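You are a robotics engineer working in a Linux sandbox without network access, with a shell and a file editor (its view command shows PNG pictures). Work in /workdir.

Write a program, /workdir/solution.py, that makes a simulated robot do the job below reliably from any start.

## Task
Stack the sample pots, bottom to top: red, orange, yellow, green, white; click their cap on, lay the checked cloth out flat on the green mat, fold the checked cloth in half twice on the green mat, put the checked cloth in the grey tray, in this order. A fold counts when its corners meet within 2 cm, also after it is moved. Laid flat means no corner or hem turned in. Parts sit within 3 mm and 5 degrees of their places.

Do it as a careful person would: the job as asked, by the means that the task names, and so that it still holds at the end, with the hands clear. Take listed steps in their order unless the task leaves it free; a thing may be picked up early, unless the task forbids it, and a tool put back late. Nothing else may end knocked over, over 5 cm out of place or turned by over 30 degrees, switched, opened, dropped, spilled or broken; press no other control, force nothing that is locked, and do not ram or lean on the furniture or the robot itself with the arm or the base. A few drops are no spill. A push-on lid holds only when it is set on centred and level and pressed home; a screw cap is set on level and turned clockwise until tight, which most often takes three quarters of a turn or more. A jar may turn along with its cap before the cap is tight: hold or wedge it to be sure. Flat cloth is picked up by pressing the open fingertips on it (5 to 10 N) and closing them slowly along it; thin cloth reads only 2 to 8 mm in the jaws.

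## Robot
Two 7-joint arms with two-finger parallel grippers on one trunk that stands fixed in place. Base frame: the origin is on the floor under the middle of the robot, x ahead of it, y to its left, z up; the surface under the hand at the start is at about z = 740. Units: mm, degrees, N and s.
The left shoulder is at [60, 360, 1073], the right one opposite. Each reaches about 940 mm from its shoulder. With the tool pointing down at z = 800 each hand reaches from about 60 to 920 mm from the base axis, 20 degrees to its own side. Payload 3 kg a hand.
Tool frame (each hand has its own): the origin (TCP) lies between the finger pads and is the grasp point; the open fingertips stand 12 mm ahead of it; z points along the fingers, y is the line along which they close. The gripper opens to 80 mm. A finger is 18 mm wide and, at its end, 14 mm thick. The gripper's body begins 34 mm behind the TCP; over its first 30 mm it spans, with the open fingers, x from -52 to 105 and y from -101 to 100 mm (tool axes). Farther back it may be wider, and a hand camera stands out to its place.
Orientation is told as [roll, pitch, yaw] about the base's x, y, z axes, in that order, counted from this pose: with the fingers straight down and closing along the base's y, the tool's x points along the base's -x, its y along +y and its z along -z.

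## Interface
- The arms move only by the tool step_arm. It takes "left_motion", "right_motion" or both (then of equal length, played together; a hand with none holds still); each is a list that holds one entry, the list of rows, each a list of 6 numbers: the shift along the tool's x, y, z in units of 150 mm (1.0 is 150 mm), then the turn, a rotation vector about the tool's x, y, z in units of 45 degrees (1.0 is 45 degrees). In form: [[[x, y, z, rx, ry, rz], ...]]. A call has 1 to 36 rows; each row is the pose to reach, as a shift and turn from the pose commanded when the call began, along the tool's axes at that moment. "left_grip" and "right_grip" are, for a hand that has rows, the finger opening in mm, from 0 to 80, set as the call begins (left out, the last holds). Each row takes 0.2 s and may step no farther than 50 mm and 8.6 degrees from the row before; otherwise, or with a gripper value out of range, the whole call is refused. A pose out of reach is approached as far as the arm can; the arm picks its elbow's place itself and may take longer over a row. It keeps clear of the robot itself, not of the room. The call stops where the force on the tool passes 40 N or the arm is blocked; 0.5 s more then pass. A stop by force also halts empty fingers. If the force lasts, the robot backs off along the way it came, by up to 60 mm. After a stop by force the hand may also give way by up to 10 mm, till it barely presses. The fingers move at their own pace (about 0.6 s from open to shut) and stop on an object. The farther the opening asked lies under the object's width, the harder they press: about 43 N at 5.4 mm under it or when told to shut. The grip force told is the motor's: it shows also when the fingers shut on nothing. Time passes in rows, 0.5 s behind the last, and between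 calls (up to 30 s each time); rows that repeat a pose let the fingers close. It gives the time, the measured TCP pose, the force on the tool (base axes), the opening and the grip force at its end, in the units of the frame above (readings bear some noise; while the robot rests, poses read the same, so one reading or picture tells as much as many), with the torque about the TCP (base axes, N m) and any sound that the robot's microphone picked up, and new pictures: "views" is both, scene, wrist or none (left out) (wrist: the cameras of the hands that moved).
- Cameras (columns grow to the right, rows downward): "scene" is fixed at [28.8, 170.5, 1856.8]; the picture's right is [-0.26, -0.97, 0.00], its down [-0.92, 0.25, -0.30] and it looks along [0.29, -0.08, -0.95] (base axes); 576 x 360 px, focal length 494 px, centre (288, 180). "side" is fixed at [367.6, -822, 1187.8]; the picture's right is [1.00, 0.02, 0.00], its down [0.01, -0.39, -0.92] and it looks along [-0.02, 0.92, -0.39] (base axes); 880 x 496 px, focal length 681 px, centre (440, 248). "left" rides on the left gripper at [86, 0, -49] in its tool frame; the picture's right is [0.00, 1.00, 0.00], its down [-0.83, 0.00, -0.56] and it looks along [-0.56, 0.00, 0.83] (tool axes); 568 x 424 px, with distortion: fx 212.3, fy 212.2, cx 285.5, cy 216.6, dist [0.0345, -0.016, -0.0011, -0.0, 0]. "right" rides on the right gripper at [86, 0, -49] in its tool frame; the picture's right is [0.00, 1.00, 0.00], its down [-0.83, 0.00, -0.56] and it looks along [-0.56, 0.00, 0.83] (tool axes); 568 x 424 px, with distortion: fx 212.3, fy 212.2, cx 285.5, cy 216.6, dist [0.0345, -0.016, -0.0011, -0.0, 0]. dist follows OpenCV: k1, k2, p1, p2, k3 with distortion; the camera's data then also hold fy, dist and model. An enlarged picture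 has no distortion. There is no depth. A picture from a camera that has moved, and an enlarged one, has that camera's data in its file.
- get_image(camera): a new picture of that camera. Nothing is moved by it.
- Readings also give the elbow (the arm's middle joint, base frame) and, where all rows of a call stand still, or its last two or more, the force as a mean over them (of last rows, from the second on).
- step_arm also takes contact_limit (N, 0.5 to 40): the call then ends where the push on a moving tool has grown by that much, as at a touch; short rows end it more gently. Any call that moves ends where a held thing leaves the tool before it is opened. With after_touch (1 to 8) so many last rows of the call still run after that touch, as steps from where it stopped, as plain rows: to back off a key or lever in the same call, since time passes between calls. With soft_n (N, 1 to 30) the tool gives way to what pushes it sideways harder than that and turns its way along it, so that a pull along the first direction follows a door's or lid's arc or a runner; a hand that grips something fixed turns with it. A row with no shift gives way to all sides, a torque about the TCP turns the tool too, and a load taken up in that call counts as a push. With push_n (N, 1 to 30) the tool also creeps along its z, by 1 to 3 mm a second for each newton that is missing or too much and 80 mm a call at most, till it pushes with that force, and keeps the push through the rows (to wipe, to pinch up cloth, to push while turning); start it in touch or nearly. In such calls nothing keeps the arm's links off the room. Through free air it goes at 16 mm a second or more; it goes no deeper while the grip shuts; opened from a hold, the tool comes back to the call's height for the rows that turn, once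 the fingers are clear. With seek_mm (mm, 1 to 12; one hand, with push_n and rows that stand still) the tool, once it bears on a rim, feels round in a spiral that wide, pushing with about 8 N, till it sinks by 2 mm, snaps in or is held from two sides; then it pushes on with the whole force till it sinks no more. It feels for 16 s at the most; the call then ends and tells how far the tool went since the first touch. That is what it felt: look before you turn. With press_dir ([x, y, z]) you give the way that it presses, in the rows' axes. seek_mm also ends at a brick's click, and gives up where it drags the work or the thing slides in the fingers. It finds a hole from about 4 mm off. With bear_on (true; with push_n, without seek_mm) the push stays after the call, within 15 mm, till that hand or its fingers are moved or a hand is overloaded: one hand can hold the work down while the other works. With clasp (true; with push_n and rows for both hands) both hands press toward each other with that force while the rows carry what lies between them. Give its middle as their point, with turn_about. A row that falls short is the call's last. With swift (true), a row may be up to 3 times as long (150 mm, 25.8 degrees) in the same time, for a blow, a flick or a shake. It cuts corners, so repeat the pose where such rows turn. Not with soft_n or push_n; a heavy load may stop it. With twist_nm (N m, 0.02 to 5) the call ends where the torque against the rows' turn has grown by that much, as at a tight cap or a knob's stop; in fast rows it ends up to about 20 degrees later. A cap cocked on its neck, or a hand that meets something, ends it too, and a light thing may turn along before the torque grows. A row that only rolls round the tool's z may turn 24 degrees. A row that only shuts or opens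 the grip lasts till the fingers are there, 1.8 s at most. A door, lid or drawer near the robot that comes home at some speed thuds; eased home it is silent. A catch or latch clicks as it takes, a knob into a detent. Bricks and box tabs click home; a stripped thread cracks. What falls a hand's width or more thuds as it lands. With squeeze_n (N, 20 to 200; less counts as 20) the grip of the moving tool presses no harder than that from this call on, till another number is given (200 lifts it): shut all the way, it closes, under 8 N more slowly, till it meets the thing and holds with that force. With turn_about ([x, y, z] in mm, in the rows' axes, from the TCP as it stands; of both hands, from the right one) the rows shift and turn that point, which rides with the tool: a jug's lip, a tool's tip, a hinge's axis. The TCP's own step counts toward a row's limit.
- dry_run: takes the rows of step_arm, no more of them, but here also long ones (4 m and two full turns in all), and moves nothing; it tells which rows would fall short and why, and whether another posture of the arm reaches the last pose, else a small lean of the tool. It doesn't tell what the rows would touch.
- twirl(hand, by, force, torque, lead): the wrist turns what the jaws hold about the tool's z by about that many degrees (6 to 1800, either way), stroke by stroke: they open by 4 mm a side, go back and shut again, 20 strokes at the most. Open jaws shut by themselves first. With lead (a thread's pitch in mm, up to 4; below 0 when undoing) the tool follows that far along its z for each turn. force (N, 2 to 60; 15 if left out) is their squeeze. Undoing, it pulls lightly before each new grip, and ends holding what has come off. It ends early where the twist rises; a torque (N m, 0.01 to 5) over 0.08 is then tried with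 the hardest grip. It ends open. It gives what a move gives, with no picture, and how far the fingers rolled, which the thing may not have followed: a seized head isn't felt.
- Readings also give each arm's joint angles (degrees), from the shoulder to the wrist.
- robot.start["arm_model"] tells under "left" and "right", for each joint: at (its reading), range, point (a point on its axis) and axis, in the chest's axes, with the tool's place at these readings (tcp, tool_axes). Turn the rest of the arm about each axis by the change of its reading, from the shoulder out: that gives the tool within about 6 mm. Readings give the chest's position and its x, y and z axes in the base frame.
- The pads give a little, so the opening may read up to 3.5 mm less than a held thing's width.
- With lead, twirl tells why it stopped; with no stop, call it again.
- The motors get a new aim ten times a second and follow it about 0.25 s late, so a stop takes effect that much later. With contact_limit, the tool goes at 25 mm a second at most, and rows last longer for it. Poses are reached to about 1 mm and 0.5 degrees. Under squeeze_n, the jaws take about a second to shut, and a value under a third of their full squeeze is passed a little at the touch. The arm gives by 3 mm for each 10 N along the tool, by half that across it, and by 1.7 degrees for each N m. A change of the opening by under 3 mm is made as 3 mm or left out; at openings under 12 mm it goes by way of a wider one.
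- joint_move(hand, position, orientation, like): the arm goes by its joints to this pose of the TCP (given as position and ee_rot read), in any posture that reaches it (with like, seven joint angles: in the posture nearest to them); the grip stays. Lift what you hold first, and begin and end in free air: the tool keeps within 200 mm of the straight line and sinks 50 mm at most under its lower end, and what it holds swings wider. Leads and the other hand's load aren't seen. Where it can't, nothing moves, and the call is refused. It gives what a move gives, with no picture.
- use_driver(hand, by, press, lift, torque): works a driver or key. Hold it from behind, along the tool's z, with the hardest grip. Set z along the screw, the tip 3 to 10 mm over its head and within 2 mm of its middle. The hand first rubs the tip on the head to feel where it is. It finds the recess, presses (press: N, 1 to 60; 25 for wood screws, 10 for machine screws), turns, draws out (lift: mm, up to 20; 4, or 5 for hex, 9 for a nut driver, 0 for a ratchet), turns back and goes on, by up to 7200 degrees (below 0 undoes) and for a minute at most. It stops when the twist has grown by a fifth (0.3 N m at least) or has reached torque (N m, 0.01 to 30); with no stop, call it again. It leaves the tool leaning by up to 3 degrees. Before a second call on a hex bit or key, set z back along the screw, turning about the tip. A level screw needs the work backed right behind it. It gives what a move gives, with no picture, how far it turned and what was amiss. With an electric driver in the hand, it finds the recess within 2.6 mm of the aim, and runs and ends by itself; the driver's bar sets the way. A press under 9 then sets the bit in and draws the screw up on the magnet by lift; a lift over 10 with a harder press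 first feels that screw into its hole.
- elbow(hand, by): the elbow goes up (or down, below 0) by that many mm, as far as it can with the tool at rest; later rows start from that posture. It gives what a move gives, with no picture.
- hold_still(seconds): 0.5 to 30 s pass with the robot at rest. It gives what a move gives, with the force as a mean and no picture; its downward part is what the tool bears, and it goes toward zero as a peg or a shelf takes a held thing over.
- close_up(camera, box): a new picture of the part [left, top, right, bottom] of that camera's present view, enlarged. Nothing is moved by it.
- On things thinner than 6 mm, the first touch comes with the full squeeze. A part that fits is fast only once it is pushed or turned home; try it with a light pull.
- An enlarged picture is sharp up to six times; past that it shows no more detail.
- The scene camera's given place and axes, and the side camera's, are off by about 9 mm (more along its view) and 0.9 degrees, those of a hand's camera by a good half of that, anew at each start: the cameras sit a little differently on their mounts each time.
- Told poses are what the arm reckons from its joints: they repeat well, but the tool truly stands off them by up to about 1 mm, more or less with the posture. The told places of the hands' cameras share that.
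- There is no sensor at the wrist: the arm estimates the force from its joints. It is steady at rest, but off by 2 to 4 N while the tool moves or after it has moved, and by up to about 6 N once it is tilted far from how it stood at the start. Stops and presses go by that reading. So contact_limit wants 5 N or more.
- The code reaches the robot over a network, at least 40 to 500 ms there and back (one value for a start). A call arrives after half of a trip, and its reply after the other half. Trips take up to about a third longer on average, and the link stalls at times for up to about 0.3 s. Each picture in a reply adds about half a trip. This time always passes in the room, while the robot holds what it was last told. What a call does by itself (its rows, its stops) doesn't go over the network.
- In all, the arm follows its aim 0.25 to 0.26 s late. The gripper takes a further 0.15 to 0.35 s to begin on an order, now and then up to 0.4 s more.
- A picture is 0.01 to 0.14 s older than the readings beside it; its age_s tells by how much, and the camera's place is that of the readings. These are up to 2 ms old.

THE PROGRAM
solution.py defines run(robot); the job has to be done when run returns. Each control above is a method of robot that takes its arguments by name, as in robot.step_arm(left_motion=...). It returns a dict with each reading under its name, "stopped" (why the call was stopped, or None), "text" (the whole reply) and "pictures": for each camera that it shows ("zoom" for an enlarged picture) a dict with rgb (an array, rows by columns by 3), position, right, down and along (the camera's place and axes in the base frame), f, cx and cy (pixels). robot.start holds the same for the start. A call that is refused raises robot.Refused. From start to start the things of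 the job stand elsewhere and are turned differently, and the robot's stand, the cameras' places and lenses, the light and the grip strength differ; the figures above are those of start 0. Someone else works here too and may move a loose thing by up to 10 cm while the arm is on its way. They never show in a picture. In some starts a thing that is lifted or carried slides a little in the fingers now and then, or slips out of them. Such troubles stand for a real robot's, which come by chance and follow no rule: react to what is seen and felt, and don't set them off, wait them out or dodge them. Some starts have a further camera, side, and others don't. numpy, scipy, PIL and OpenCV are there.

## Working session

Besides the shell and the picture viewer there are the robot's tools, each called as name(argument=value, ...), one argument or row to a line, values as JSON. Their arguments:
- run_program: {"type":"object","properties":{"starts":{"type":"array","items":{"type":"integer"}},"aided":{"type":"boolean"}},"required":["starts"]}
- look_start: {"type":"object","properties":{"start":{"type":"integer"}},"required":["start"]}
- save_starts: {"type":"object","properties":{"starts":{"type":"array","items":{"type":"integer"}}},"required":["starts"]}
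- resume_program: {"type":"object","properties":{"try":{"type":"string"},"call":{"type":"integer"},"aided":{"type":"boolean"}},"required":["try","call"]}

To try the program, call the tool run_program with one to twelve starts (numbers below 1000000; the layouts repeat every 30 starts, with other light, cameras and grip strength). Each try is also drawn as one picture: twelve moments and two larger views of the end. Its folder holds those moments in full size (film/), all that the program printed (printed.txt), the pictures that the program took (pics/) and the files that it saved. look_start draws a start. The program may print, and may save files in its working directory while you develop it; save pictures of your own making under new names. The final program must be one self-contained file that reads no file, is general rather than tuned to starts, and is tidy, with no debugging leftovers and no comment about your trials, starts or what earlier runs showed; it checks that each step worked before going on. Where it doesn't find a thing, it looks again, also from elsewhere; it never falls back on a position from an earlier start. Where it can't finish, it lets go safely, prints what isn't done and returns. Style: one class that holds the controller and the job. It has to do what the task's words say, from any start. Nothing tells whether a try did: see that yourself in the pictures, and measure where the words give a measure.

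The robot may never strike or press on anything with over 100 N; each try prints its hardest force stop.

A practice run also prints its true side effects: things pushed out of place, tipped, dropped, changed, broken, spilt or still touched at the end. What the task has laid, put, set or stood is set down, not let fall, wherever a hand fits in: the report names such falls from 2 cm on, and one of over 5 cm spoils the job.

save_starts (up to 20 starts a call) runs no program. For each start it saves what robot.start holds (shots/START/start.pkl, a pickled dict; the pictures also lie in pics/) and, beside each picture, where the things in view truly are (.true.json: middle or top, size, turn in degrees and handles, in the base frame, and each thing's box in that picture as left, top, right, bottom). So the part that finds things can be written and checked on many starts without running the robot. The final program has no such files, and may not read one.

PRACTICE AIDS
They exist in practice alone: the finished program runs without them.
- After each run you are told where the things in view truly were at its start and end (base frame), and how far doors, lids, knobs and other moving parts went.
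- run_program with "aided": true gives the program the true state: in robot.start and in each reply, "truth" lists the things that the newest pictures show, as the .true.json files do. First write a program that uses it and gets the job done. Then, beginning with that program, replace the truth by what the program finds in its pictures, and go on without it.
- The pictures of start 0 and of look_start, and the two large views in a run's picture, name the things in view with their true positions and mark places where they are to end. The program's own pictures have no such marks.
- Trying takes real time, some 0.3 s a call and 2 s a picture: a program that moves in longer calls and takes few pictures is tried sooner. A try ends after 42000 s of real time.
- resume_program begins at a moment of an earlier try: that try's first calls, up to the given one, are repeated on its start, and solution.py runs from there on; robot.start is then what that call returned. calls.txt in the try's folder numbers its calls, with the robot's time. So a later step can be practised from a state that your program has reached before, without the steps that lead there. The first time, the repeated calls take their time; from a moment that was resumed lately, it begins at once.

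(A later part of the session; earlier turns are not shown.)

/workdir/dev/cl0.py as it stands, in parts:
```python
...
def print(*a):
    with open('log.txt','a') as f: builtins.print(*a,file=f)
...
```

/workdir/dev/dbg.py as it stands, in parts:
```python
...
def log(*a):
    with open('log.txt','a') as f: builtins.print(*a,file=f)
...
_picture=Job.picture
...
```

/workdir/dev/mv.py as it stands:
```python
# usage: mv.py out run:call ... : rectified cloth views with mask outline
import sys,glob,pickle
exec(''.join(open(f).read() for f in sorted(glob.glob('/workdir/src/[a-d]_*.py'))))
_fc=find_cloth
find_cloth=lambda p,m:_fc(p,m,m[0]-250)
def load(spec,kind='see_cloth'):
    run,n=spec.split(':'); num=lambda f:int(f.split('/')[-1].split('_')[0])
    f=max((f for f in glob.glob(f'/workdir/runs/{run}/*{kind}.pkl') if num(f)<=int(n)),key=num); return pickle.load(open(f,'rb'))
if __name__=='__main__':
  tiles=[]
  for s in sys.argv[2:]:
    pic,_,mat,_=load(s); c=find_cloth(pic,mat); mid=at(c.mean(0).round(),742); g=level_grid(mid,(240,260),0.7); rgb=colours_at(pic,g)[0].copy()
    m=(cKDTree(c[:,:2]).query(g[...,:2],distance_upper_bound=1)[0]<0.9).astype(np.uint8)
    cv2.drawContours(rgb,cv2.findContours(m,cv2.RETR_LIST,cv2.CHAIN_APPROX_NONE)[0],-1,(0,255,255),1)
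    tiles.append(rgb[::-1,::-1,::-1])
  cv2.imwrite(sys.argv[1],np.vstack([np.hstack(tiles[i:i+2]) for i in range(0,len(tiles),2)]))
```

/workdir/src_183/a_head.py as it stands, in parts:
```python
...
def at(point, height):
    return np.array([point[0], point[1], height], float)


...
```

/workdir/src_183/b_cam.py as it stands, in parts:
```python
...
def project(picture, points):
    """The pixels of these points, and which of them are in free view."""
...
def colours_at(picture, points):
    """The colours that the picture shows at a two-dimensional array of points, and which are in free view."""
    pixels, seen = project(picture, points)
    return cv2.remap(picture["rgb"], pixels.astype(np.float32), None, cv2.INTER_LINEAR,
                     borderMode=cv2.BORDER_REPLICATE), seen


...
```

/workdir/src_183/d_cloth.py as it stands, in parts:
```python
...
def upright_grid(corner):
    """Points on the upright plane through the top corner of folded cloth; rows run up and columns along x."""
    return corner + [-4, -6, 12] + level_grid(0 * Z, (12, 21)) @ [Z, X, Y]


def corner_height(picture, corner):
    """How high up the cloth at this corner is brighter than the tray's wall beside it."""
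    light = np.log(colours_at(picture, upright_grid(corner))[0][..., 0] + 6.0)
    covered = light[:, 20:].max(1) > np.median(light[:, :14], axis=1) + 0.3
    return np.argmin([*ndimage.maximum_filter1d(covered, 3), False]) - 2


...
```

```bash
cd /workdir; grep -h corner_height runs/184*/log.txt; grep -n "out of reach" runs/184_start290/log.txt | cut -c1-330; awk '/^#636 /,/^#657 /' runs/184_start290/log.txt | cut -c1-220;  awk '/^#1066 /,/^#1106 /' runs/184_start290/log.txt | cut -c1-200; ls runs/184_start290 | grep -E '^(10[6-9]|110)'; grep -h "^STATE j.mat" runs/1[678]*/log.txt | cut -c22-27 | cut -d. -f1 | sort | uniq -c | tr '\n' ' '
```

```text
jaws corner_height 23
jaws corner_height 23
jaws corner_height 9
jaws corner_height 10
jaws corner_height 12
12:#19 34.5 survey<locate_tray r[ 707.7 -146.4 1040.3] [ 0.1 27.3  0.3] F1.3 o80.0 g0 j3=-2 right hand out of reach, : row 6 (row 6: the arm is stretched; short by 5.0 mm and 1.0 degrees)
43:#54 97.5 survey<locate_parts r[ 716.8 -195.1 1040.6] [-0.1 27.9  0. ] F-1.7 o79.8 g0 j3=-9 right hand out of reach, : row 8 (row 8: the arm is stretched; short by 17.0 mm and 0.0 degrees)
61:#79 149.4 survey<locate_parts r[ 716.8 -196.2 1038.2] [ 0.  28.2 -0.2] F-1.5 o80.0 g0 j3=24 right hand out of reach, : row 8 (row 8: the arm is stretched; short by 16.0 mm and 0.0 degrees)
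86:#108 204.3 survey<locate_parts r[ 709.3 -164.  1039. ] [ 0.  28.2 -0.1] F-0.2 o80.0 g0 j3=12 right hand out of reach, : row 6 (row 6: the arm is stretched; short by 5.0 mm and 0.0 degrees)
642:#647 1273.3 hang_and_trail<fold_first l[629.1 409.9 777.7] [27.1  0.  90.2] F-1.6 o22.6 g0 j3=15 r[624.1  88.6 774.1] [26.8  0.  90.1] F-0.6 o21.5 g0 j3=29 right hand out of reach, : row 2 (row 2: the arm is stretched; short by 6.0 mm and 0.0 degrees) 
985:#981 1944.2 hang_and_trail<fold_first l[628.9 408.8 777.9] [27.1  0.  90.2] F-2.5 o22.6 g0 j3=16 r[623.8  89.5 774.6] [26.9 -0.1 89.9] F-0.3 o22.6 g0 j3=30 right hand out of reach, : row 2 (row 2: the arm is stretched; short by 6.0 mm and 0.0 degrees) 
1063:#1053 2081.0 survey<locate_tray r[ 705.3 -147.2 1039. ] [ 0.  27.3  0. ] F-0.7 o80.0 g0 j3=21 right hand out of reach, : row 6 (row 6: the arm is stretched; short by 6.0 mm and 1.0 degrees) 
1549:#1524 3018.9 hang_and_trail<fold_first l[626.1 409.2 774.9] [26.8 -0.1 90.2] F-2.5 o21.5 g0 j3=7 r[622.6  90.3 774.2] [26.8  0.  90.2] F-1.6 o21.5 g0 j3=42 right hand out of reach, : row 1 (row 1: the arm is stretched; short by 5.0 mm and 0.0 degrees) 
#636 1236.1 gather<take_crease l[700.4 271.  753.6] [0.  0.  0.2] F5.2 o2.6 g20 j3=2 r[380.5 269.3 753.3] [0.2 0.  0.4] F5.7 o2.6 g20 j3=20 
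#637 1237.6 take_crease<fold_first l[700.4 271.  753.6] [0.  0.  0.2] F5.2 o2.6 g20 j3=2 r[380.5 269.3 753.3] [0.2 0.  0.4] F5.7 o2.6 g20 j3=20 
#638 1239.4 take_crease<fold_first l[700.1 270.8 758.3] [0.  0.2 0.2] F0.6 o2.6 g20 j3=2 r[379.5 268.5 757.3] [0.  0.1 0.4] F-1.3 o2.3 g20 j3=20 
#639 1245.2 regrip<take_crease l[700.2 270.8 758.3] [0.  0.2 0.2] F0.6 o7.0 g0 j3=2 
#640 1247.1 regrip<take_crease l[700.2 270.8 758.4] [0.  0.2 0.2] F0.5 o2.6 g17 j3=2 
#641 1248.6 regrip<take_crease r[378.7 269.3 757.6] [0.  0.1 0.4] F-1.4 o7.2 g0 j3=20 
#642 1255.0 regrip<take_crease r[378.7 269.3 757.6] [0.  0.1 0.4] F-1.4 o2.6 g8 j3=20 
jaws 2.6 2.6
#643 1258.0 carry<hang_and_trail l[699.  271.2 968.7] [0.  0.2 0.2] F-2.1 o2.6 g17 j3=3 r[379.3 268.8 967.2] [0.  0.  0.4] F-2.4 o2.6 g8 j3=26 
#644 1264.5 carry<hang_and_trail l[264.4 410.2 882.7] [44.8  0.  90.1] F-1.7 o2.6 g17 j3=19 r[264.2  90.  882. ] [45.  0. 90.] F-0.3 o2.6 g8 j3=55 
#645 1270.8 carry<hang_and_trail l[622.8 410.  771.7] [27.1  0.  90.2] F-1.4 o2.6 g17 j3=15 r[621.4  90.5 771.5] [26.9  0.  90.1] F-0.9 o2.6 g8 j3=30 
#646 1272.2 hang_and_trail<fold_first l[622.6 410.1 771.7] [27.1  0.  90.2] F-1.5 o22.6 g0 j3=15 r[621.7  90.4 771.5] [26.9  0.1 90.1] F-0.9 o21.5 g0 j3=30 
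#647 1273.3 hang_and_trail<fold_first l[629.1 409.9 777.7] [27.1  0.  90.2] F-1.6 o22.6 g0 j3=15 r[624.1  88.6 774.1] [26.8  0.  90.1] F-0.6 o21.5 g0 j3=29 right hand out of reach, : row 2 (row 2: the arm is stretched; s
#648 1274.7 let_go<hang_and_trail l[629.  410.  777.6] [27.1  0.  90.2] F-1.5 o40.6 g0 j3=15 r[623.9  88.6 774. ] [26.9  0.  90.1] F-0.7 o39.7 g0 j3=29 
#649 1276.0 let_go<hang_and_trail l[628.8 410.1 880.7] [27.1  0.  90.2] F-1.4 o40.6 g0 j3=16 r[624.3  88.7 880.1] [26.8  0.  90.1] F-0.9 o39.7 g0 j3=31 
#650 1279.5 park<hang_and_trail r[ 533.3 -186.  1050.4] [ 0.1  0.1 -0.2] F-1.7 o39.7 g0 j3=26 
#651 1283.3 hover<slide l[548.6 250.5 850.4] [ 0.2 -0.1 -0.2] F-0.9 o76.6 g0 j3=36 
#652 1284.8 press<slide l[549.2 250.5 766.6] [ 0.2  0.  -0.1] F-3.4 o76.6 g0 j3=25 
#653 1287.7 press<slide l[550.  250.7 754.9] [ 0.1 -0.1 -0.1] F-2.4 o80.0 g0 j3=24  stopped in row 11 (left hand): 
#654 1288.6 press<slide l[549.6 249.9 754.6] [ 0.  -0.1 -0.1] F-0.5 o75.1 g0 j3=24 
#655 1291.2 slide<fold_first l[549.5 249.5 754.5] [  0.    0.  -70.1] F1.9 o75.1 g0 j3=35 
#656 1294.8 overview<tend_cloth l[ 614.1  295.6 1129.7] [-0.2 24.2  0. ] F-3.5 o75.1 g0 j3=51 
#657 1297.1 take_posture<untwist l[ 614.   295.7 1129.9] [ 0.  24.3  0.1] F-2.3 o75.1 g0 j3=5 
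#1066 2101.4 gather<pinch r[519.4  46.5 754.9] [ 2.6 -0.2 40.3] F3.3 o4.1 g20 j3=24 
#1067 2102.3 pinch<put_in_tray r[519.4  46.5 754.9] [ 2.6 -0.2 40.3] F3.3 o4.1 g20 j3=24 
#1068 2106.2 carry<put_in_tray r[513.  -66.5 835.9] [ 0.1  0.3 45. ] F-1.9 o3.8 g20 j3=28 
#1069 2114.2 carry<put_in_tray r[ 680.4 -228.7  776.9] [ 0.1 -0.1 45. ] F-0.8 o3.8 g20 j3=21 
#1070 2115.3 carry<put_in_tray r[ 675.  -223.   764.5] [ 0.  -0.1 44.9] F1.2 o3.8 g20 j3=20 
#1071 2116.8 put_in_tray<tend_cloth r[ 674.6 -223.   763.2] [ 0.1 -0.1 44.9] F-0.6 o33.9 g0 j3=20 
#1072 2120.8 put_in_tray<tend_cloth r[ 688.8 -237.2  884. ] [ 0.  -0.1 44.9] F-1.7 o33.9 g0 j3=26 
#1073 2122.9 let_go<put_down l[ 552.3  544.1 1049.4] [ 0.  -0.1 -0.1] F-0.3 o39.7 g0 j3=-20 r[ 688.8 -237.1  883.8] [ 0.1 -0.1 44.9] F-1.8 o40.0 g0 j3=26 
#1074 2123.8 let_go<put_down l[ 552.3  544.1 1049.4] [ 0.  -0.1 -0.1] F-0.3 o39.7 g0 j3=-20 r[ 688.8 -237.1  883.8] [ 0.1 -0.1 44.9] F-1.8 o40.0 g0 j3=26 
#1075 2125.0 park<check_tray l[ 552.4  544.  1049.4] [ 0.  -0.1 -0.1] F-0.4 o39.7 g0 j3=-20 
#1076 2127.6 cloth_in_tray<check_tray r[ 597.6  -45.9 1033.6] [-0.2 15.1 -0.2] F-1.3 o80.0 g0 j3=30 
cloth 0.39 [231 252 246 236] 0.966 [16, 14, 13] 
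intray 0.119 [212 207 191 178] 0.443 [13, 13, 12] 
DO smooth
#1079 2131.7 hover<smooth r[578.1 -92.4 849.8] [ 0.1  0.  44.3] F-1.2 o0.0 g15 j3=29 
#1080 2133.0 smooth<settle_in_tray r[577.2 -92.7 775. ] [ 0.2  0.1 44.1] F-1.5 o0.0 g16 j3=24 
#1081 2136.4 smooth<settle_in_tray r[547.9 -60.6 761.1] [ 0.1  0.  44.1] F1.3 o0.0 g16 j3=23 
#1082 2137.8 smooth<settle_in_tray r[546.9 -61.9 849.1] [ 0.2  0.1 44.1] F-1.4 o0.0 g16 j3=30 
#1083 2140.6 cloth_in_tray<settle_in_tray r[ 597.8  -45.7 1033.3] [-0.2 15.3 -0.2] F-1.2 o80.0 g0 j3=30 
cloth 0.39 [232 252 247 235] 0.967 [15, 13, 13] 
intray 0.119 [213 207 192 178] 0.442 [13, 11, 11] 
shortfall 7.9
#1086 2146.1 corner_stands_up<settle_in_tray r[ 546.4 -179.2  833.6] [ -0.1 -35.2  90.2] F0.2 o80.0 g0 j3=44 
jaws corner_height 23
shortfall 7.9
DO u [542.3 -55.2 751. ]
#1089 2149.5 hover<uncurl r[ 611.3 -127.6  849.4] [-0.2  0.1 44. ] F-1.5 o32.5 g0 j3=-0 
#1090 2150.9 uncurl<settle_in_tray r[ 611.8 -127.5  777.6] [-0.1  0.1 44. ] F-0.5 o32.5 g0 j3=0 
#1091 2154.5 uncurl<settle_in_tray r[558.5 -72.7 767.1] [-0.2  0.1 44. ] F-2.6 o32.5 g0 j3=0 
#1092 2157.9 uncurl<settle_in_tray r[559.1 -72.5 760.9] [-0.1  0.  44. ] F-1.1 o32.5 g0 j3=1  stopped in row 13 (right hand): 
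#1093 2159.4 uncurl<settle_in_tray r[560.5 -74.2 760.5] [-0.1  0.  44. ] F0.6 o23.5 g0 j3=1 
#1094 2160.8 uncurl<settle_in_tray r[562.5 -76.7 760.6] [ 0.  -0.1 43.9] F0.2 o19.7 g0 j3=1 
#1095 2162.2 uncurl<settle_in_tray r[565.7 -79.6 760.7] [ 0.  -0.2 43.9] F0.1 o12.8 g0 j3=1 
#1096 2163.7 uncurl<settle_in_tray r[558.5 -73.1 760.4] [ 0.   0.  44.1] F0.5 o31.6 g0 j3=1 
#1097 2165.1 uncurl<settle_in_tray r[558.7 -72.6 848.9] [ 0.   0.1 44.1] F-1.8 o31.9 g0 j3=1 
#1098 2167.8 cloth_in_tray<settle_in_tray r[ 597.7  -46.5 1033.3] [-0.1 15.2  0.1] F-1.8 o79.5 g0 j3=-1 
cloth 0.391 [232 254 245 233] 0.972 [17, 13, 12] 
intray 0.119 [210 216 190 180] 0.437 [12, 12, 11] 
shortfall 11.3
#1101 2173.2 corner_stands_up<settle_in_tray r[ 546.7 -179.6  832.6] [  0.  -35.   90.1] F-0.1 o79.5 g0 j3=4 
jaws corner_height 23
#1104 2178.1 cloth_in_tray<check_tray r[ 597.1  -45.5 1033.5] [-0.2 15.  -0.1] F-1.7 o79.5 g0 j3=4 
cloth 0.391 [231 255 245 232] 0.973 [17, 13, 12] 
intray 0.119 [209 216 190 180] 0.438 [11, 11, 11] 
DO take_from_tray
#1107 2181.7 hover<take_crease r[ 622.6 -144.8  849.4] [0.1 0.3 0.1] F-1.1 o69.6 g0 j3=-0 
#1108 2183.3 press<gather r[ 621.7 -145.5  768.9] [0.  0.3 0.2] F-2.0 o69.6 g0 j3=-0 
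#1109 2185.9 press<gather r[ 622.6 -145.1  759.8] [0.  0.3 0.1] F-0.3 o69.6 g0 j3=-0  stopped in row 9 (right hand): 
#1110 2187.3 press<gather r[ 622.8 -145.2  759.3] [ 0.2 -0.2  0.1] F5.4 o69.6 g0 j3=-0 
#1111 2188.6 gather<take_crease r[ 622.9 -145.4  759.4] [ 0.1 -0.3  0.1] F4.4 o64.1 g0 j3=-0 
#1112 2189.9 gather<take_crease r[ 623.  -145.6  759.4] [ 0.1 -0.4  0.1] F4.2 o59.4 g1 j3=-0 
#1113 2191.2 gather<take_crease r[ 623.2 -145.   759.4] [ 0.1 -0.6  0.2] F3.9 o54.8 g1 j3=-0 
#1114 2192.6 gather<take_crease r[ 623.2 -145.   759.4] [-0.2 -0.3  0.3] F3.9 o50.5 g2 j3=-1 
#1115 2193.9 gather<take_crease r[ 623.3 -145.3  759.4] [ 0.1 -0.3  0. ] F4.0 o45.8 g1 j3=-0 
#1116 2195.4 gather<take_crease r[ 623.3 -145.5  759.4] [ 0.1 -0.5  0. ] F4.3 o40.3 g1 j3=-0 
#1117 2196.5 gather<take_crease r[ 622.9 -145.1  759.5] [ 0.1 -0.6  0. ] F4.6 o36.0 g2 j3=-0 
#1118 2197.7 gather<take_crease r[ 623.1 -145.1  759.7] [-0.2 -0.4  0.1] F4.8 o31.9 g2 j3=-1 
#1119 2199.0 gather<take_crease r[ 623.6 -145.2  760.1] [ 0.1 -0.3  0.1] F6.1 o27.0 g2 j3=-0 
#1120 2200.2 gather<take_crease r[ 623.4 -144.8  760. ] [ 0.2 -0.5  0.1] F5.8 o21.5 g2 j3=-0 
#1121 2201.5 gather<take_crease r[ 623.5 -144.7  759.5] [ 0.  -0.3  0.1] F6.0 o17.7 g2 j3=-0 
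#1122 2202.7 gather<take_crease r[ 623.7 -144.6  759.5] [ 0.1 -0.5  0.2] F6.0 o13.0 g4 j3=-0 
#1123 2204.1 gather<take_crease r[ 623.7 -145.1  759.8] [ 0.1 -0.6  0.2] F5.4 o9.0 g13 j3=-0 
#1124 2205.6 take_crease<take_from_tray r[ 623.7 -145.   759.8] [ 0.1 -0.6  0.2] F5.3 o8.7 g13 j3=-0 
#1125 2206.6 take_crease<take_from_tray r[ 622.6 -145.5  761.2] [ 0.  -0.4  0.2] F-1.7 o8.4 g12 j3=-0 
#1126 2208.0 regrip<take_crease r[ 622.6 -145.6  761.2] [ 0.  -0.4  0.2] F-2.5 o12.5 g0 j3=-0 
#1127 2214.3 regrip<take_crease r[ 622.7 -145.6  761.5] [ 0.  -0.4 -0.1] F-2.1 o8.1 g11 j3=-0 
#1128 2219.3 carry<take_from_tray r[ 621.5 -145.8 1179.6] [ 0.  -0.5 -0.2] F-2.1 o7.8 g10 j3=0 
#1129 2220.2 let_go<put_down l[ 552.4  544.3 1049.3] [ 0.  -0.1 -0.1] F-2.8 o39.7 g0 j3=-20 
#1130 2221.2 let_go<put_down l[ 552.4  544.3 1049.4] [ 0.  -0.1 -0.1] F-2.8 o39.7 g0 j3=-20 
#1131 2222.1 put_down<take_from_tray l[ 552.4  544.4 1049.3] [ 0.  -0.1 -0.1] F-2.8 o39.7 g0 j3=-20 
#1132 2228.1 put_down<take_from_tray r[614.6 179.7 785.9] [  0.3 -15.5  -0.2] F-2.0 o7.8 g10 j3=7 
#1133 2229.4 let_go<put_down l[ 552.4  544.4 1049.4] [ 0.  -0.1 -0.1] F-0.7 o39.7 g0 j3=-20 r[614.7 180.1 784.7] [  0.2 -15.6  -0.2] F-3.3 o40.0 g0 j3=7 
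#1134 2230.8 let_go<put_down l[ 552.6  544.4 1049.2] [ 0.  -0.1 -0.1] F0.0 o39.7 g0 j3=-20 r[614.2 179.4 878.7] [  0.  -15.4  -0.1] F-4.0 o40.0 g0 j3=9 
#1135 2234.0 park<take_from_tray r[ 531.4 -185.9 1048.4] [ 0.3 -0.3  0.1] F-2.5 o40.0 g0 j3=8 
REDO 2234.0
#1136 2236.4 overview<tend_cloth l[ 613.2  293.1 1129.4] [ 0.1 23.9 -0.2] F-3.1 o39.7 g0 j3=-7 
cloth 0.139 [101 142 175 218] 0.84 [25, 24, 21] 
DO fling_by_corners
#1139 2238.4 let_go<fling_by_corners r[ 531.  -185.8 1048.6] [ 0.1 -0.3  0.1] F-2.3 o40.0 g0 j3=8 
#1140 2239.3 let_go<fling_by_corners r[ 531.  -185.8 1048.6] [ 0.1 -0.3  0.1] F-2.3 o40.0 g0 j3=8 
#1141 2240.6 park<fling_by_corners r[ 532.7 -185.7 1050.6] [-0.2  0.1  0.1] F-2.5 o40.0 g0 j3=8 
#1142 2243.1 hover<straddle l[541.1 221.3 850.3] [-1.5 25.2 36.7] F-2.2 o39.7 g0 j3=-4 
edge left -0.8
#1144 2245.0 press<gather l[540.5 222.1 769.6] [-1.6 25.2 36.5] F-1.4 o39.7 g0 j3=-4 
#1145 2247.1 press<gather l[540.6 222.  764.1] [-1.9 25.2 36.4] F0.9 o39.7 g0 j3=-3  stopped in row 7 (left hand): 
#1146 2248.5 press<gather l[540.4 222.  763.1] [-1.7 24.5 36.5] F4.8 o39.7 g0 j3=-3 
#1147 2249.9 gather<pinch l[541.  221.2 763. ] [-2.  24.6 36.3] F4.1 o32.8 g1 j3=-3 
#1148 2251.0 gather<pinch l[541.1 221.  763.2] [-1.8 24.4 36.4] F4.4 o27.3 g1 j3=-3 
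#1149 2252.8 gather<pinch l[541.  220.9 763.3] [-1.8 24.8 36.4] F5.3 o22.3 g1 j3=-3 
#1150 2254.0 gather<pinch l[540.7 221.4 763.3] [-2.1 24.6 36.2] F5.1 o17.4 g3 j3=-3 
#1151 2255.6 gather<pinch l[541.2 221.1 763.3] [-1.9 24.4 36.3] F4.9 o12.5 g2 j3=-3 
#1152 2261.3 gather<pinch l[541.  221.5 763.3] [-2.  24.6 36.2] F5.0 o3.2 g8 j3=-3 
#1153 2262.3 pinch<pinch_corner l[541.  221.5 763.3] [-2.  24.6 36.2] F5.0 o3.2 g8 j3=-3 
#1154 2265.2 regrip<pinch l[541.9 222.3 764.5] [-2.2 24.5 36.1] F0.4 o7.0 g0 j3=-3 
#1155 2267.2 regrip<pinch l[541.5 221.8 764.6] [-2.2 24.5 36.1] F0.3 o2.9 g16 j3=-3 
DO take_second_corner
#1156 2268.4 park<cast r[ 533.  -185.8 1050.5] [-0.2  0.1  0.1] F-2.3 o40.0 g0 j3=8 
#1157 2273.1 carry<cast l[ 639.6  312.2 1293.9] [ 0.1 -0.2 20.1] F-2.6 o2.9 g17 j3=-8 
#1158 2276.0 carry<cast l[772.9 492.6 799.9] [ 0.1  0.  20. ] F0.1 o2.9 g17 j3=-10 
#1159 2278.2 take_second_corner<fling_by_corners r[ 572.6   63.9 1030.1] [-0.3 15.   0. ] F-1.7 o40.0 g0 j3=16 
cloth 0.201 [254 307 268 204] 0.439 [169, 125, 97] 
#1162 2281.5 park<cast r[ 532.2 -186.  1050.3] [-0.2  0.   0.2] F-2.3 o40.0 g0 j3=9 
#1163 2287.7 carry<cast l[ 562.1  212.7 1091.5] [ 0.   0.1 79.8] F-2.5 o2.9 g17 j3=-5 
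#1164 2290.2 carry<cast l[642.  318.3 796.4] [ 0.   0.1 79.8] F-1.5 o2.9 g17 j3=-8 
#1165 2292.3 take_second_corner<fling_by_corners r[ 572.2   64.3 1029.6] [-0.5 15.1 -0.2] F-0.3 o40.0 g0 j3=17 
cloth 0.39 [241 498 271 236] 0.602 [89, 55, 52] 
#1168 2296.3 hover<straddle r[408.  126.2 849.4] [  1.5  14.9 -65. ] F-0.8 o36.8 g0 j3=13 
edge right 0.2
#1170 2298.3 press<gather r[408.1 126.8 768. ] [  1.3  14.9 -64.7] F-1.1 o36.8 g0 j3=13 
#1171 2301.1 press<gather r[408.1 126.7 757. ] [  1.4  14.8 -64.7] F0.3 o36.8 g0 j3=13  stopped in row 10 (right hand): 
#1172 2302.4 press<gather r[408.5 128.1 756.1] [  1.7  14.8 -64.7] F6.5 o36.8 g0 j3=13 
#1173 2303.9 gather<pinch r[408.6 128.  756.1] [  2.   15.3 -64.6] F5.8 o33.1 g1 j3=14 
#1174 2305.2 gather<pinch r[409.  128.1 756.2] [  1.9  15.1 -64.6] F5.7 o28.4 g1 j3=13 
#1175 2306.4 gather<pinch r[409.4 128.5 756.1] [  2.2  14.9 -64.5] F5.0 o21.2 g1 j3=13 
#1176 2307.8 gather<pinch r[409.  128.7 756.3] [  1.9  15.2 -64.5] F5.1 o17.7 g1 j3=14 
#1177 2309.2 gather<pinch r[409.3 128.9 756.4] [  1.7  15.1 -65.1] F5.3 o12.2 g1 j3=13 
#1178 2314.9 gather<pinch r[409.4 128.5 756.5] [  1.7  15.  -65. ] F5.2 o5.2 g4 j3=13 
#1179 2315.9 pinch<pinch_corner r[409.4 128.5 756.5] [  1.7  15.  -65. ] F5.2 o5.2 g5 j3=13 
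#1180 2318.2 regrip<pinch r[410.  128.6 757.5] [  1.8  15.  -65. ] F-0.7 o9.3 g0 j3=13 
#1181 2320.2 regrip<pinch r[410.2 128.7 757.8] [  1.8  15.  -65. ] F-0.8 o2.0 g20 j3=13 
#1182 2325.1 carry<stretch l[ 475.7  411.5 1179.5] [ 0.1 15.2 89.9] F-1.2 o2.9 g17 j3=-9 r[ 474.2  129.7 1179.1] [ 15.2 -15.4  -0.4] F-2.8 o2.0 g20 j3=17 
#1183 2327.6 stretch<fling_by_corners l[ 475.1  430.3 1179.5] [ 0.1 15.3 89.9] F-3.1 o2.9 g17 j3=-10 r[ 473.4  112.  1180.3] [ 15.7 -15.4  -0.1] F-1.7 o2.0 g20 j3=16  stopped in row 9 (left hand): 
span 318.30453971000793
#1184 2329.9 carry<fling l[ 444.2  417.  1197.9] [-0.2 14.8 89.9] F-1.2 o2.9 g17 j3=-9 r[ 445.9  122.6 1195.9] [ 14.1 -15.    0.2] F-1.8 o2.0 g20 j3=18 
< truncated lines 162-379 >
...F4.4 o27.8 g0 j3=-14 r[653.   87.4 753.1] [ 1.8 -0.3 45.9] F5.2 o27.5 g0 j3=18 
#1397 2759.7 gather<pinch l[647.2 440.1 753.5] [  1.4  -0.1 128.7] F4.0 o22.0 g0 j3=-14 r[650.9  89.2 753.1] [ 1.6 -0.1 45.9] F4.5 o21.8 g1 j3=18 
#1398 2761.1 gather<pinch l[645.8 438.4 753.5] [  1.3  -0.1 128.7] F4.0 o17.1 g0 j3=-14 r[649.1  91.1 753.2] [ 1.6 -0.2 45.9] F4.3 o17.1 g1 j3=18 
#1399 2762.6 gather<pinch l[643.  436.9 753.6] [  1.3  -0.1 128.6] F4.3 o12.2 g0 j3=-14 r[647.8  92.6 753.4] [ 1.6 -0.3 45.8] F4.7 o12.8 g2 j3=18 
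#1400 2764.1 gather<pinch l[640.7 434.2 753.6] [  1.4   0.  128.5] F6.0 o2.0 g20 j3=-14 r[645.4  95.3 753.7] [ 1.6 -0.3 45.6] F5.8 o4.6 g5 j3=18 
#1401 2765.0 pinch<lay_by_hem l[640.7 434.2 753.6] [  1.4   0.1 128.5] F6.1 o2.0 g20 j3=-14 r[645.4  95.3 753.7] [ 1.6 -0.3 45.6] F5.8 o4.6 g6 j3=18 
#1402 2767.6 regrip<pinch r[645.6  95.3 754. ] [ 1.6 -0.1 45.6] F0.1 o8.1 g0 j3=18 
#1403 2769.5 regrip<pinch r[645.5  95.5 754.2] [ 1.7 -0.1 45.6] F1.2 o2.9 g13 j3=18 
#1404 2774.4 carry<stretch l[ 474.8  430.2 1179.7] [ 0.1 15.  48.1] F-1.5 o1.7 g20 j3=-4 r[ 474.   110.9 1179.2] [-11.8   9.8 129. ] F-2.1 o2.6 g12 j3=40 
#1405 2777.2 stretch<lay_by_hem l[ 475.4  449.6 1179.2] [ 0.  15.1 48.1] F-3.4 o2.0 g20 j3=-5 r[ 473.4   90.1 1180.1] [-11.9   9.6 129. ] F-2.1 o2.9 g12 j3=40  stopped in row 9 (right hand): 
span 359.5055632392912
#1406 2779.0 carry<fling l[ 459.1  447.1 1137.3] [ 0.1 15.  48.2] F-3.2 o1.7 g20 j3=-5 r[ 460.7   92.9 1136.6] [-11.5   9.8 129.1] F-1.5 o2.9 g13 j3=40 
#1407 2781.4 carry<fling l[478.5 446.8 790.1] [ 0.1 14.9 47.8] F-1.1 o1.7 g20 j3=-4 r[480.3  91.5 789.7] [-11.6   9.8 128.7] F-2.2 o2.6 g12 j3=24 
#1408 2783.0 carry<fling l[405.  447.8 772.4] [ 0.  14.9 47.9] F-2.7 o1.7 g20 j3=-3 r[404.8  93.8 771.6] [-11.7   9.9 129.2] F-2.0 o2.6 g12 j3=22 
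#1409 2784.3 carry<unroll l[373.7 444.3 758.3] [ 0.1  8.6 45. ] F-0.8 o1.7 g20 j3=-0 r[378.9  90.7 757.5] [  0.    0.  135.4] F-0.7 o2.6 g12 j3=34 
#1410 2785.6 unroll<lay_by_hem l[373.7 444.3 758.4] [ 0.1  8.6 45.1] F-1.3 o14.8 g0 j3=-0 r[378.9  90.2 757.3] [ -0.1   0.  135.4] F-1.1 o14.8 g0 j3=34 
#1411 2788.6 unroll<lay_by_hem l[349.3 468.6 757.8] [ 0.1  8.6 45.1] F-1.4 o14.8 g0 j3=-1 r[355.3  65.8 756.4] [ -0.1   0.  135.4] F-0.8 o14.8 g0 j3=33 
#1412 2789.6 unroll<lay_by_hem l[349.3 468.4 770.4] [ 0.1  8.6 45. ] F-2.2 o14.8 g0 j3=-4 r[355.3  65.7 768.5] [ -0.1   0.  135.4] F-1.8 o14.8 g0 j3=35 
#1413 2790.9 let_go<unroll l[349.3 468.4 770.5] [ 0.1  8.6 45. ] F-2.3 o39.7 g0 j3=-4 r[355.1  65.8 768.5] [ -0.1   0.  135.4] F-1.8 o39.7 g0 j3=35 
#1414 2792.3 let_go<unroll l[348.8 468.4 880. ] [ 0.1  8.5 45.1] F-2.1 o39.7 g0 j3=-10 r[355.5  66.  879.2] [ -0.1   0.  135.4] F-2.6 o39.7 g0 j3=52 
#1415 2796.6 park<lay_by_hem r[ 534.1 -185.6 1049.7] [ 0.3 -0.1  0. ] F-1.8 o39.7 g0 j3=44 
#1416 2799.8 overview<lay_by_hem l[ 614.9  293.2 1130.3] [ 0.1 24.1 -0.1] F-2.6 o39.7 g0 j3=2 
cloth 1.017 [419 417 357 356] 0.988 [34, 10, 8] 
DO u [339.7 452.  740. ]
#1419 2804.3 hover<uncurl l[409.4 381.  850.4] [-0.1 15.4 48. ] F-2.1 o31.9 g0 j3=-4 
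#1420 2805.8 uncurl<lay_by_hem l[409.8 380.3 770.2] [ 0.  15.5 47.9] F-2.3 o31.9 g0 j3=-1 
#1421 2809.4 uncurl<lay_by_hem l[353.2 431.4 759. ] [ 0.  15.4 47.9] F-1.5 o31.9 g0 j3=-2 
#1422 2811.6 uncurl<lay_by_hem l[353.7 431.2 755.9] [ 0.  15.4 47.9] F-0.6 o31.9 g0 j3=-2  stopped in row 7 (left hand): 
#1423 2813.1 uncurl<lay_by_hem l[355.7 430.3 755.5] [ 0.  15.7 47.9] F4.8 o23.8 g0 j3=-2 
#1424 2814.7 uncurl<lay_by_hem l[358.3 427.5 755.6] [ 0.  15.6 47.8] F2.8 o20.0 g0 j3=-2 
#1425 2816.4 uncurl<lay_by_hem l[360.4 425.3 755.4] [ 0.1 15.5 47.7] F2.1 o13.3 g0 j3=-2 
#1426 2817.8 uncurl<lay_by_hem l[354.1 431.8 755.7] [ 0.  15.9 47.7] F1.3 o32.2 g0 j3=-2 
#1427 2819.2 uncurl<lay_by_hem l[353.9 432.3 849.5] [ 0.  15.7 47.8] F-0.6 o32.2 g0 j3=-9 
DO u [384.4  58.7 740. ]
#1428 2822.6 hover<uncurl l[451.4 132.8 849.5] [ -0.3   0.1 -42.5] F-2.6 o32.2 g0 j3=12 
#1429 2824.2 uncurl<lay_by_hem l[451.4 132.9 767.5] [ -0.4  -0.1 -42.3] F-0.3 o32.2 g0 j3=7 
#1430 2827.7 uncurl<lay_by_hem l[400.1  76.5 757.2] [ -0.3  -0.1 -42.3] F-1.8 o32.2 g0 j3=6 
#1431 2829.9 uncurl<lay_by_hem l[400.3  76.5 754. ] [ -0.4  -0.1 -42.3] F-1.4 o32.2 g0 j3=6  stopped in row 7 (left hand): 
#1432 2831.4 uncurl<lay_by_hem l[402.5  78.1 753.7] [  0.   -0.2 -42.4] F2.5 o24.4 g0 j3=5 
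#1433 2832.8 uncurl<lay_by_hem l[404.   79.9 753.8] [ -0.1   0.1 -42.4] F2.6 o18.6 g0 j3=6 
#1434 2834.3 uncurl<lay_by_hem l[406.6  82.7 753.8] [  0.   -0.1 -42.2] F2.3 o11.9 g1 j3=5 
#1435 2835.8 uncurl<lay_by_hem l[400.9  76.4 753.7] [ -0.1  -0.2 -42.2] F3.3 o31.6 g0 j3=5 
#1436 2837.2 uncurl<lay_by_hem l[399.6  76.3 849.3] [  0.    0.  -42.2] F-3.5 o31.9 g0 j3=13 
#1437 2840.3 overview<tend_cloth l[ 613.7  293.4 1130. ] [ 0.  24.   0.2] F-1.7 o31.9 g0 j3=-3 
cloth 1.024 [419 419 356 356] 0.992 [10, 9, 4] 
DO smooth
#1440 2845.4 hover<smooth l[401.   73.4 850.1] [  0.3   0.1 -44.9] F-1.2 o0.0 g15 j3=14 
#1441 2847.1 smooth<spread l[401.6  74.2 771.1] [  0.2   0.1 -44.8] F-1.7 o0.0 g15 j3=8 
#1442 2850.7 smooth<spread l[370.4  43.1 755.9] [  0.2   0.1 -44.8] F-2.1 o0.0 g16 j3=6 
#1443 2852.0 smooth<spread l[370.3  43.2 849.1] [  0.2   0.1 -44.8] F-0.2 o0.0 g15 j3=15 
DO smooth
#1444 2855.3 hover<smooth l[650.1 424.9 851.7] [ 0.2 -0.1 45.3] F0.2 o0.0 g16 j3=-14 
#1445 2857.0 smooth<spread l[649.1 425.  772.8] [ 0.2 -0.3 45.1] F-2.2 o0.0 g16 j3=-11 
#1446 2860.6 smooth<spread l[679.9 456.5 757.7] [ 0.2 -0.3 45.1] F-0.8 o0.0 g16 j3=-10 
#1447 2862.2 smooth<spread l[679.8 456.  851.6] [ 0.2 -0.3 45.1] F-2.7 o0.0 g16 j3=-13 
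#1448 2864.7 overview<tend_cloth l[ 613.2  293.6 1130.4] [ 0.2 23.8 -0.1] F-0.6 o0.0 g15 j3=-4 
cloth 1.027 [418 420 355 358] 0.995 [9, 4, 4] 
DO smooth
#1451 2868.7 hover<smooth l[648.5 424.5 852.4] [ 0.1 -0.1 45. ] F-3.3 o0.0 g15 j3=-12 
#1452 2870.4 smooth<spread l[650.1 425.4 770.8] [ 0.3 -0.1 45. ] F-1.2 o0.0 g16 j3=-11 
#1453 2874.0 smooth<spread l[681.1 456.3 756.2] [ 0.3 -0.1 45. ] F-1.6 o0.0 g16 j3=-10 
#1454 2875.3 smooth<spread l[680.4 455.7 849. ] [ 0.3 -0.1 45. ] F-0.8 o0.0 g16 j3=-13 
#1455 2877.9 overview<tend_cloth l[ 615.   293.8 1128.4] [ 0.3 23.9 -0.1] F-3.3 o0.0 g16 j3=-4 
cloth 1.028 [419 420 356 357] 0.995 [6, 4, 4] 
DO insp
#1458 2882.2 flatten_corners<tend_cloth l[ 570.3  463.5 1063.4] [-15.4  14.6  -3.8] F-1.0 o0.0 g16 j3=-12 r[ 570.4   34.4 1065.5] [15.6 14.3  4.2] F-2.4 o39.7 g0 j3=49 
cloth 1.035 [421 419 356 359] 0.995 [7, 4, 3] 
cloth 1.035 [422 423 358 357] 0.991 [9, 7, 4] 
#1463 2886.7 park<flatten_corners r[ 533.8 -186.8 1050.4] [ 0.2 -0.2  0.3] F-0.6 o39.7 g0 j3=43 
DO u [336.6 447.3 740. ]
#1464 2889.6 hover<uncurl l[407.5 376.  847.5] [ 0.  16.6 48.2] F-2.1 o31.9 g0 j3=-6 
#1465 2891.9 uncurl<flatten_corners l[407.6 376.6 771.5] [ 0.  16.7 48. ] F-2.4 o31.9 g0 j3=-3 
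#1466 2895.5 uncurl<flatten_corners l[351.3 427.7 759.8] [ 0.  16.7 48. ] F-1.1 o31.9 g0 j3=-5 
#1467 2898.1 uncurl<flatten_corners l[351.4 427.6 755.6] [ 0.  16.7 48. ] F-1.3 o31.9 g0 j3=-5  stopped in row 9 (left hand): 
#1468 2899.7 uncurl<flatten_corners l[353.4 425.9 755.8] [ 0.  16.6 48. ] F-0.1 o25.2 g0 j3=-4 
#1469 2901.1 uncurl<flatten_corners l[355.7 424.1 755.3] [ 0.1 17.  48.1] F13.7 o19.1 g0 j3=-4 
#1470 2903.6 uncurl<flatten_corners l[358.6 421.4 755.9] [ 0.  16.6 48.1] F-1.4 o12.8 g0 j3=-4  stopped in row 1 (left hand): the force on the tool passed its limit at 56 N 
#1471 2905.8 uncurl<flatten_corners l[359.8 421.1 851.2] [-0.1 16.7 48. ] F-1.7 o12.8 g0 j3=-11 
DO u [356.9  38.  740. ]
#1472 2909.3 hover<uncurl l[424.8 111.5 852. ] [  0.    0.1 -42.2] F-1.6 o31.9 g0 j3=12 
#1473 2911.6 uncurl<flatten_corners l[423.6 113.1 768.1] [  0.   -0.1 -42. ] F-1.2 o31.9 g0 j3=6 
#1474 2915.1 uncurl<flatten_corners l[372.   56.2 757.1] [  0.   -0.1 -42. ] F-1.6 o31.9 g0 j3=5 
#1475 2917.7 uncurl<flatten_corners l[372.8  56.  753.8] [  0.   -0.1 -42. ] F-1.5 o31.9 g0 j3=5  stopped in row 9 (left hand): 
#1476 2919.1 uncurl<flatten_corners l[374.7  58.3 753.9] [  0.   -0.3 -41.5] F3.7 o26.4 g0 j3=5 
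#1477 2920.6 uncurl<flatten_corners l[376.7  59.9 753.7] [  0.1  -0.1 -41.5] F3.2 o19.7 g0 j3=5 
#1478 2922.0 uncurl<flatten_corners l[379.1  62.9 753.8] [  0.1  -0.3 -41.5] F3.0 o13.3 g0 j3=4 
#1479 2923.5 uncurl<flatten_corners l[373.5  56.6 753.7] [  0.1  -0.5 -41.5] F2.9 o32.5 g0 j3=4 
#1480 2924.9 uncurl<flatten_corners l[371.7  56.8 849. ] [  0.1  -0.3 -41.5] F-1.9 o32.5 g0 j3=12 
#1481 2928.1 overview<tend_cloth l[ 613.2  296.6 1129.7] [ 0.  24.   0.1] F-3.4 o32.5 g0 j3=-5 
cloth 1.028 [419 419 357 358] 0.993 [11, 8, 7] 
DO insp
#1484 2931.3 flatten_corners<tend_cloth l[ 567.5  463.8 1064.5] [-15.7  14.4  -3.7] F-1.5 o32.5 g0 j3=-13 r[ 569.2   34.1 1065.4] [15.3 14.3  4.2] F-0.5 o39.7 g0 j3=47 
cloth 1.032 [422 418 358 359] 0.992 [12, 8, 8] 
cloth 1.034 [422 421 359 357] 0.991 [9, 8, 7] 
#1489 2936.6 park<flatten_corners r[ 533.8 -185.8 1050.1] [0.1 0.2 0.4] F-2.4 o39.7 g0 j3=42 
DO u [339.6 445.3 740. ]
#1490 2939.1 hover<uncurl l[410.  373.7 849.1] [-0.2 16.  48.3] F-2.7 o32.5 g0 j3=-8 
#1491 2940.7 uncurl<flatten_corners l[410.6 373.4 768.9] [-0.2 16.1 48.2] F-2.1 o32.5 g0 j3=-4 
#1492 2944.2 uncurl<flatten_corners l[353.5 424.  758.2] [-0.2 16.1 48.2] F-2.0 o32.5 g0 j3=-5 
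#1493 2946.3 uncurl<flatten_corners l[353.6 424.1 755.8] [-0.2 16.1 48.2] F-0.4 o32.5 g0 j3=-5  stopped in row 6 (left hand): 
#1494 2947.8 uncurl<flatten_corners l[356.4 423.1 755.7] [-0.1 16.  48.2] F0.2 o23.5 g0 j3=-5 
#1495 2949.2 uncurl<flatten_corners l[358.9 421.1 755.6] [ 0.1 16.3 48.4] F1.5 o19.7 g0 j3=-5 
#1496 2950.7 uncurl<flatten_corners l[361.3 418.8 755.5] [ 0.1 16.1 48.3] F3.5 o13.3 g0 j3=-5 
#1497 2952.1 uncurl<flatten_corners l[354.8 424.4 755.4] [ 0.1 16.1 48.3] F3.4 o31.9 g0 j3=-5 
#1498 2953.5 uncurl<flatten_corners l[353.7 425.4 848.9] [ 0.2 16.  48.4] F-3.4 o32.2 g0 j3=-13 
#1499 2956.4 overview<tend_cloth l[ 615.6  293.6 1129.2] [ 0.1 24.1  0.1] F-3.4 o32.2 g0 j3=-2 
cloth 1.028 [418 421 357 356] 0.994 [11, 7, 6] 
DO fold_first
drawn 2.7147516220890537
#1502 2962.5 hover<take_crease l[683.4 260.4 849.1] [-0.2  0.1  2.8] F0.0 o42.3 g0 j3=-1 r[362.3 244.6 852.4] [ 0.1 -0.1  3. ] F-2.8 o42.6 g0 j3=38 
#1503 2964.1 press<gather l[684.  260.3 765.2] [-0.2  0.1  2.8] F-2.6 o42.3 g0 j3=-1 r[363.8 244.9 766.5] [0.  0.1 3. ] F-2.0 o42.6 g0 j3=34 
#1504 2966.7 press<gather l[683.8 260.2 754.3] [-0.2  0.1  2.8] F0.1 o42.3 g0 j3=-1  stopped in row 9 (left hand): 
#1505 2969.6 press<gather r[363.3 244.6 753.8] [-0.1  0.2  3. ] F-1.2 o39.7 g0 j3=33  stopped in row 11 (right hand): 
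#1506 2971.0 press<gather l[683.8 260.3 753.9] [-0.2 -0.1  2.8] F6.3 o42.0 g0 j3=-1 r[363.7 245.8 753.4] [0.  0.1 3. ] F4.3 o41.5 g0 j3=33 
#1507 2972.9 gather<take_crease l[683.7 260.4 753.9] [-0.1 -0.4  2.9] F5.4 o36.0 g0 j3=-1 r[364.  246.3 753.4] [0.1 0.1 3. ] F5.3 o35.7 g0 j3=32 
#1508 2974.3 gather<take_crease l[683.9 260.5 753.9] [ 0.  -0.3  3. ] F3.3 o31.3 g0 j3=-1 r[364.1 245.8 753.4] [0.2 0.  2.5] F5.7 o32.2 g1 j3=32 
#1509 2975.6 gather<take_crease l[683.7 260.6 753.9] [ 0.  -0.5  3. ] F3.0 o26.4 g1 j3=-1 r[363.8 245.9 753.4] [ 0.2 -0.1  2.7] F6.1 o26.7 g1 j3=32 
#1510 2976.8 gather<take_crease l[683.9 260.1 753.9] [0.  0.  2.6] F2.6 o21.8 g0 j3=-1 r[364.  246.2 753.4] [ 0.3 -0.1  2.7] F5.2 o21.8 g0 j3=32 
#1511 2978.1 gather<take_crease l[683.9 260.5 753.9] [ 0.  -0.2  2.6] F2.7 o17.1 g1 j3=-1 r[364.1 245.7 753.4] [ 0.3 -0.2  2.7] F5.7 o17.1 g1 j3=32 
#1512 2979.2 gather<take_crease l[683.6 260.5 753.9] [-0.1 -0.4  2.6] F2.6 o12.5 g1 j3=-1 r[363.9 245.8 753.4] [ 0.4 -0.2  2.6] F5.8 o12.5 g1 j3=32 
#1513 2985.0 gather<take_crease l[683.9 260.7 753.9] [-0.1 -0.3  2.6] F2.8 o3.8 g2 j3=-1 r[363.9 246.1 753.4] [ 0.3 -0.1  2.6] F5.8 o4.3 g2 j3=32 
#1514 2986.6 take_crease<fold_first l[683.9 260.7 753.9] [-0.1 -0.3  2.6] F2.8 o3.8 g2 j3=-1 r[363.9 246.1 753.4] [ 0.3 -0.1  2.6] F5.7 o4.3 g2 j3=32 
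#1515 2988.9 take_crease<fold_first l[682.7 260.  757.7] [ 0.  -0.2  2.6] F-0.9 o2.6 g20 j3=-1 r[363.2 245.8 756.3] [0.2 0.  2.6] F-1.4 o2.6 g20 j3=32 
#1516 2991.0 regrip<take_crease l[682.7 260.  757.7] [ 0.  -0.2  2.7] F-0.9 o2.9 g8 j3=-1 
#1517 2993.0 regrip<take_crease l[682.7 260.  757.7] [ 0.  -0.2  2.6] F-0.9 o2.6 g14 j3=-1 
#1518 2998.7 regrip<take_crease r[363.3 245.9 756.5] [0.2 0.  2.6] F-1.3 o7.0 g0 j3=32 
#1519 3000.6 regrip<take_crease r[363.3 245.9 756.5] [0.2 0.  2.6] F-1.4 o2.6 g17 j3=32 
jaws 2.6 2.6
#1520 3003.6 carry<hang_and_trail l[682.6 260.4 967.8] [ 0.  -0.1  2.6] F-3.5 o2.6 g15 j3=-1 r[364.  245.1 968.3] [0.1 0.  2.5] F-1.6 o2.6 g17 j3=43 
#1521 3010.0 carry<hang_and_trail l[264.9 409.4 882.9] [45.   0.2 90.1] F-1.4 o2.6 g15 j3=7 r[265.1  90.1 883.5] [45.   0.  90.2] F-1.9 o2.6 g18 j3=69 
#1522 3016.4 carry<hang_and_trail l[622.8 409.4 771.7] [26.8 -0.1 90.2] F-1.3 o2.6 g15 j3=7 r[622.1  89.6 773.4] [26.9  0.3 89.8] F-1.9 o2.6 g17 j3=44 
#1523 3017.8 hang_and_trail<fold_first l[622.8 409.5 771.7] [26.8 -0.1 90.2] F-1.3 o21.5 g0 j3=7 r[622.1  90.2 773. ] [26.8  0.2 90.3] F-1.8 o21.5 g0 j3=44 
#1524 3018.9 hang_and_trail<fold_first l[626.1 409.2 774.9] [26.8 -0.1 90.2] F-2.5 o21.5 g0 j3=7 r[622.6  90.3 774.2] [26.8  0.  90.2] F-1.6 o21.5 g0 j3=42 right hand out of reach, : row 1 (row 1: the
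#1525 3020.2 let_go<hang_and_trail l[626.  409.3 774.9] [26.8 -0.1 90.2] F-2.6 o39.7 g0 j3=7 r[622.7  90.3 774.2] [26.7  0.  90.2] F-1.7 o39.7 g0 j3=42 
#1526 3021.8 let_go<hang_and_trail l[625.9 409.6 879.8] [26.7 -0.1 90.2] F-3.0 o39.7 g0 j3=7 r[622.   90.6 879.2] [26.7  0.  90.2] F-1.9 o39.7 g0 j3=42 
#1527 3025.4 park<hang_and_trail r[ 531.9 -185.6 1050.4] [ 0.   0.1 -0.1] F-1.6 o39.7 g0 j3=44 
#1528 3029.4 hover<slide l[549.4 251.1 850.6] [ 0.   0.  -0.4] F-2.7 o75.7 g0 j3=28 
#1529 3030.9 press<slide l[549.9 250.4 766.8] [ 0.   0.  -0.2] F-2.6 o75.7 g0 j3=18 
#1530 3033.7 press<slide l[549.2 250.7 754.7] [ 0.   0.  -0.2] F0.5 o75.7 g0 j3=16  stopped in row 10 (left hand): 
#1531 3034.7 press<slide l[549.7 249.9 754.5] [ 0.   0.  -0.2] F1.9 o75.7 g0 j3=16 
#1532 3037.2 slide<fold_first l[550.2 249.5 754.5] [  0.    0.1 -70.1] F2.5 o75.7 g0 j3=28 
GIVEUP practice time is over
#1533 3039.6 let_go<put_down l[549.7 249.5 754.5] [  0.    0.  -70.2] F2.5 o38.3 g0 j3=28 r[ 532.1 -185.3 1050.3] [-0.1  0.1  0.1] F-1.5 o39.7 g0 j3=44 
#1534 3041.9 let_go<put_down l[550.7 250.2 879.3] [  0.   0. -70.] F-2.5 o38.3 g0 j3=48 r[ 532.2 -185.3 1050.3] [-0.1  0.1  0.1] F-0.8 o39.7 g0 j3=44 
#1535 3042.9 clear_hands<run r[ 532.2 -185.3 1050.3] [-0.1  0.1  0.1] F-0.8 o39.7 g0 j3=44 
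#1536 3046.2 clear_hands<run l[ 553.9  544.4 1049.1] [-0.3  0.2  0. ] F-3.5 o38.3 g0 j3=36 
1077_picture.pkl
1078_picture.pkl
107_picture.pkl
1084_picture.pkl
1085_picture.pkl
1087_picture.pkl
1088_picture.pkl
1099_picture.pkl
109_picture.pkl
1100_picture.pkl
1102_picture.pkl
1103_picture.pkl
1105_picture.pkl
1106_picture.pkl
      2 [494       6 [495      17 [496       8 [497       3 [498       1 [547       1 [552 
```

```bash
cd /workdir; cat > /tmp/v.py <<'E'
import sys,re; sys.path.insert(0,'/workdir/dev')
from mv import *
T=[];U=[]
for s in (290,291,292,293):
  for l in open(f'/workdir/runs/184_start{s}/log.txt'):
    if 'corner_stands_up' in l:
      n=int(l.split()[0][1:]); p,_,mat,po=pickle.load(open(f'/workdir/runs/184_start{s}/{n+2}_picture.pkl','rb'))
      c=at(po['right'][0]-[10,-130,0],744); a=p['rgb'][...,::-1].copy(); g=upright_grid(c); px=project(p,g[[0,0,-1,-1],[0,-1,-1,0]])[0]
      cv2.polylines(a,[px.astype(np.int32)],True,(0,255,255)); T.append(cv2.resize(a,(340,260))); U.append(cv2.resize(colours_at(p,g)[0][::-1,:,::-1],(340,200))); print(corner_height(p,c))
cv2.imwrite('/workdir/pics/m.png',np.vstack([np.hstack(T),np.hstack(U)]))
E
python3 /tmp/v.py
```

```text
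23
23
8
10
12
```

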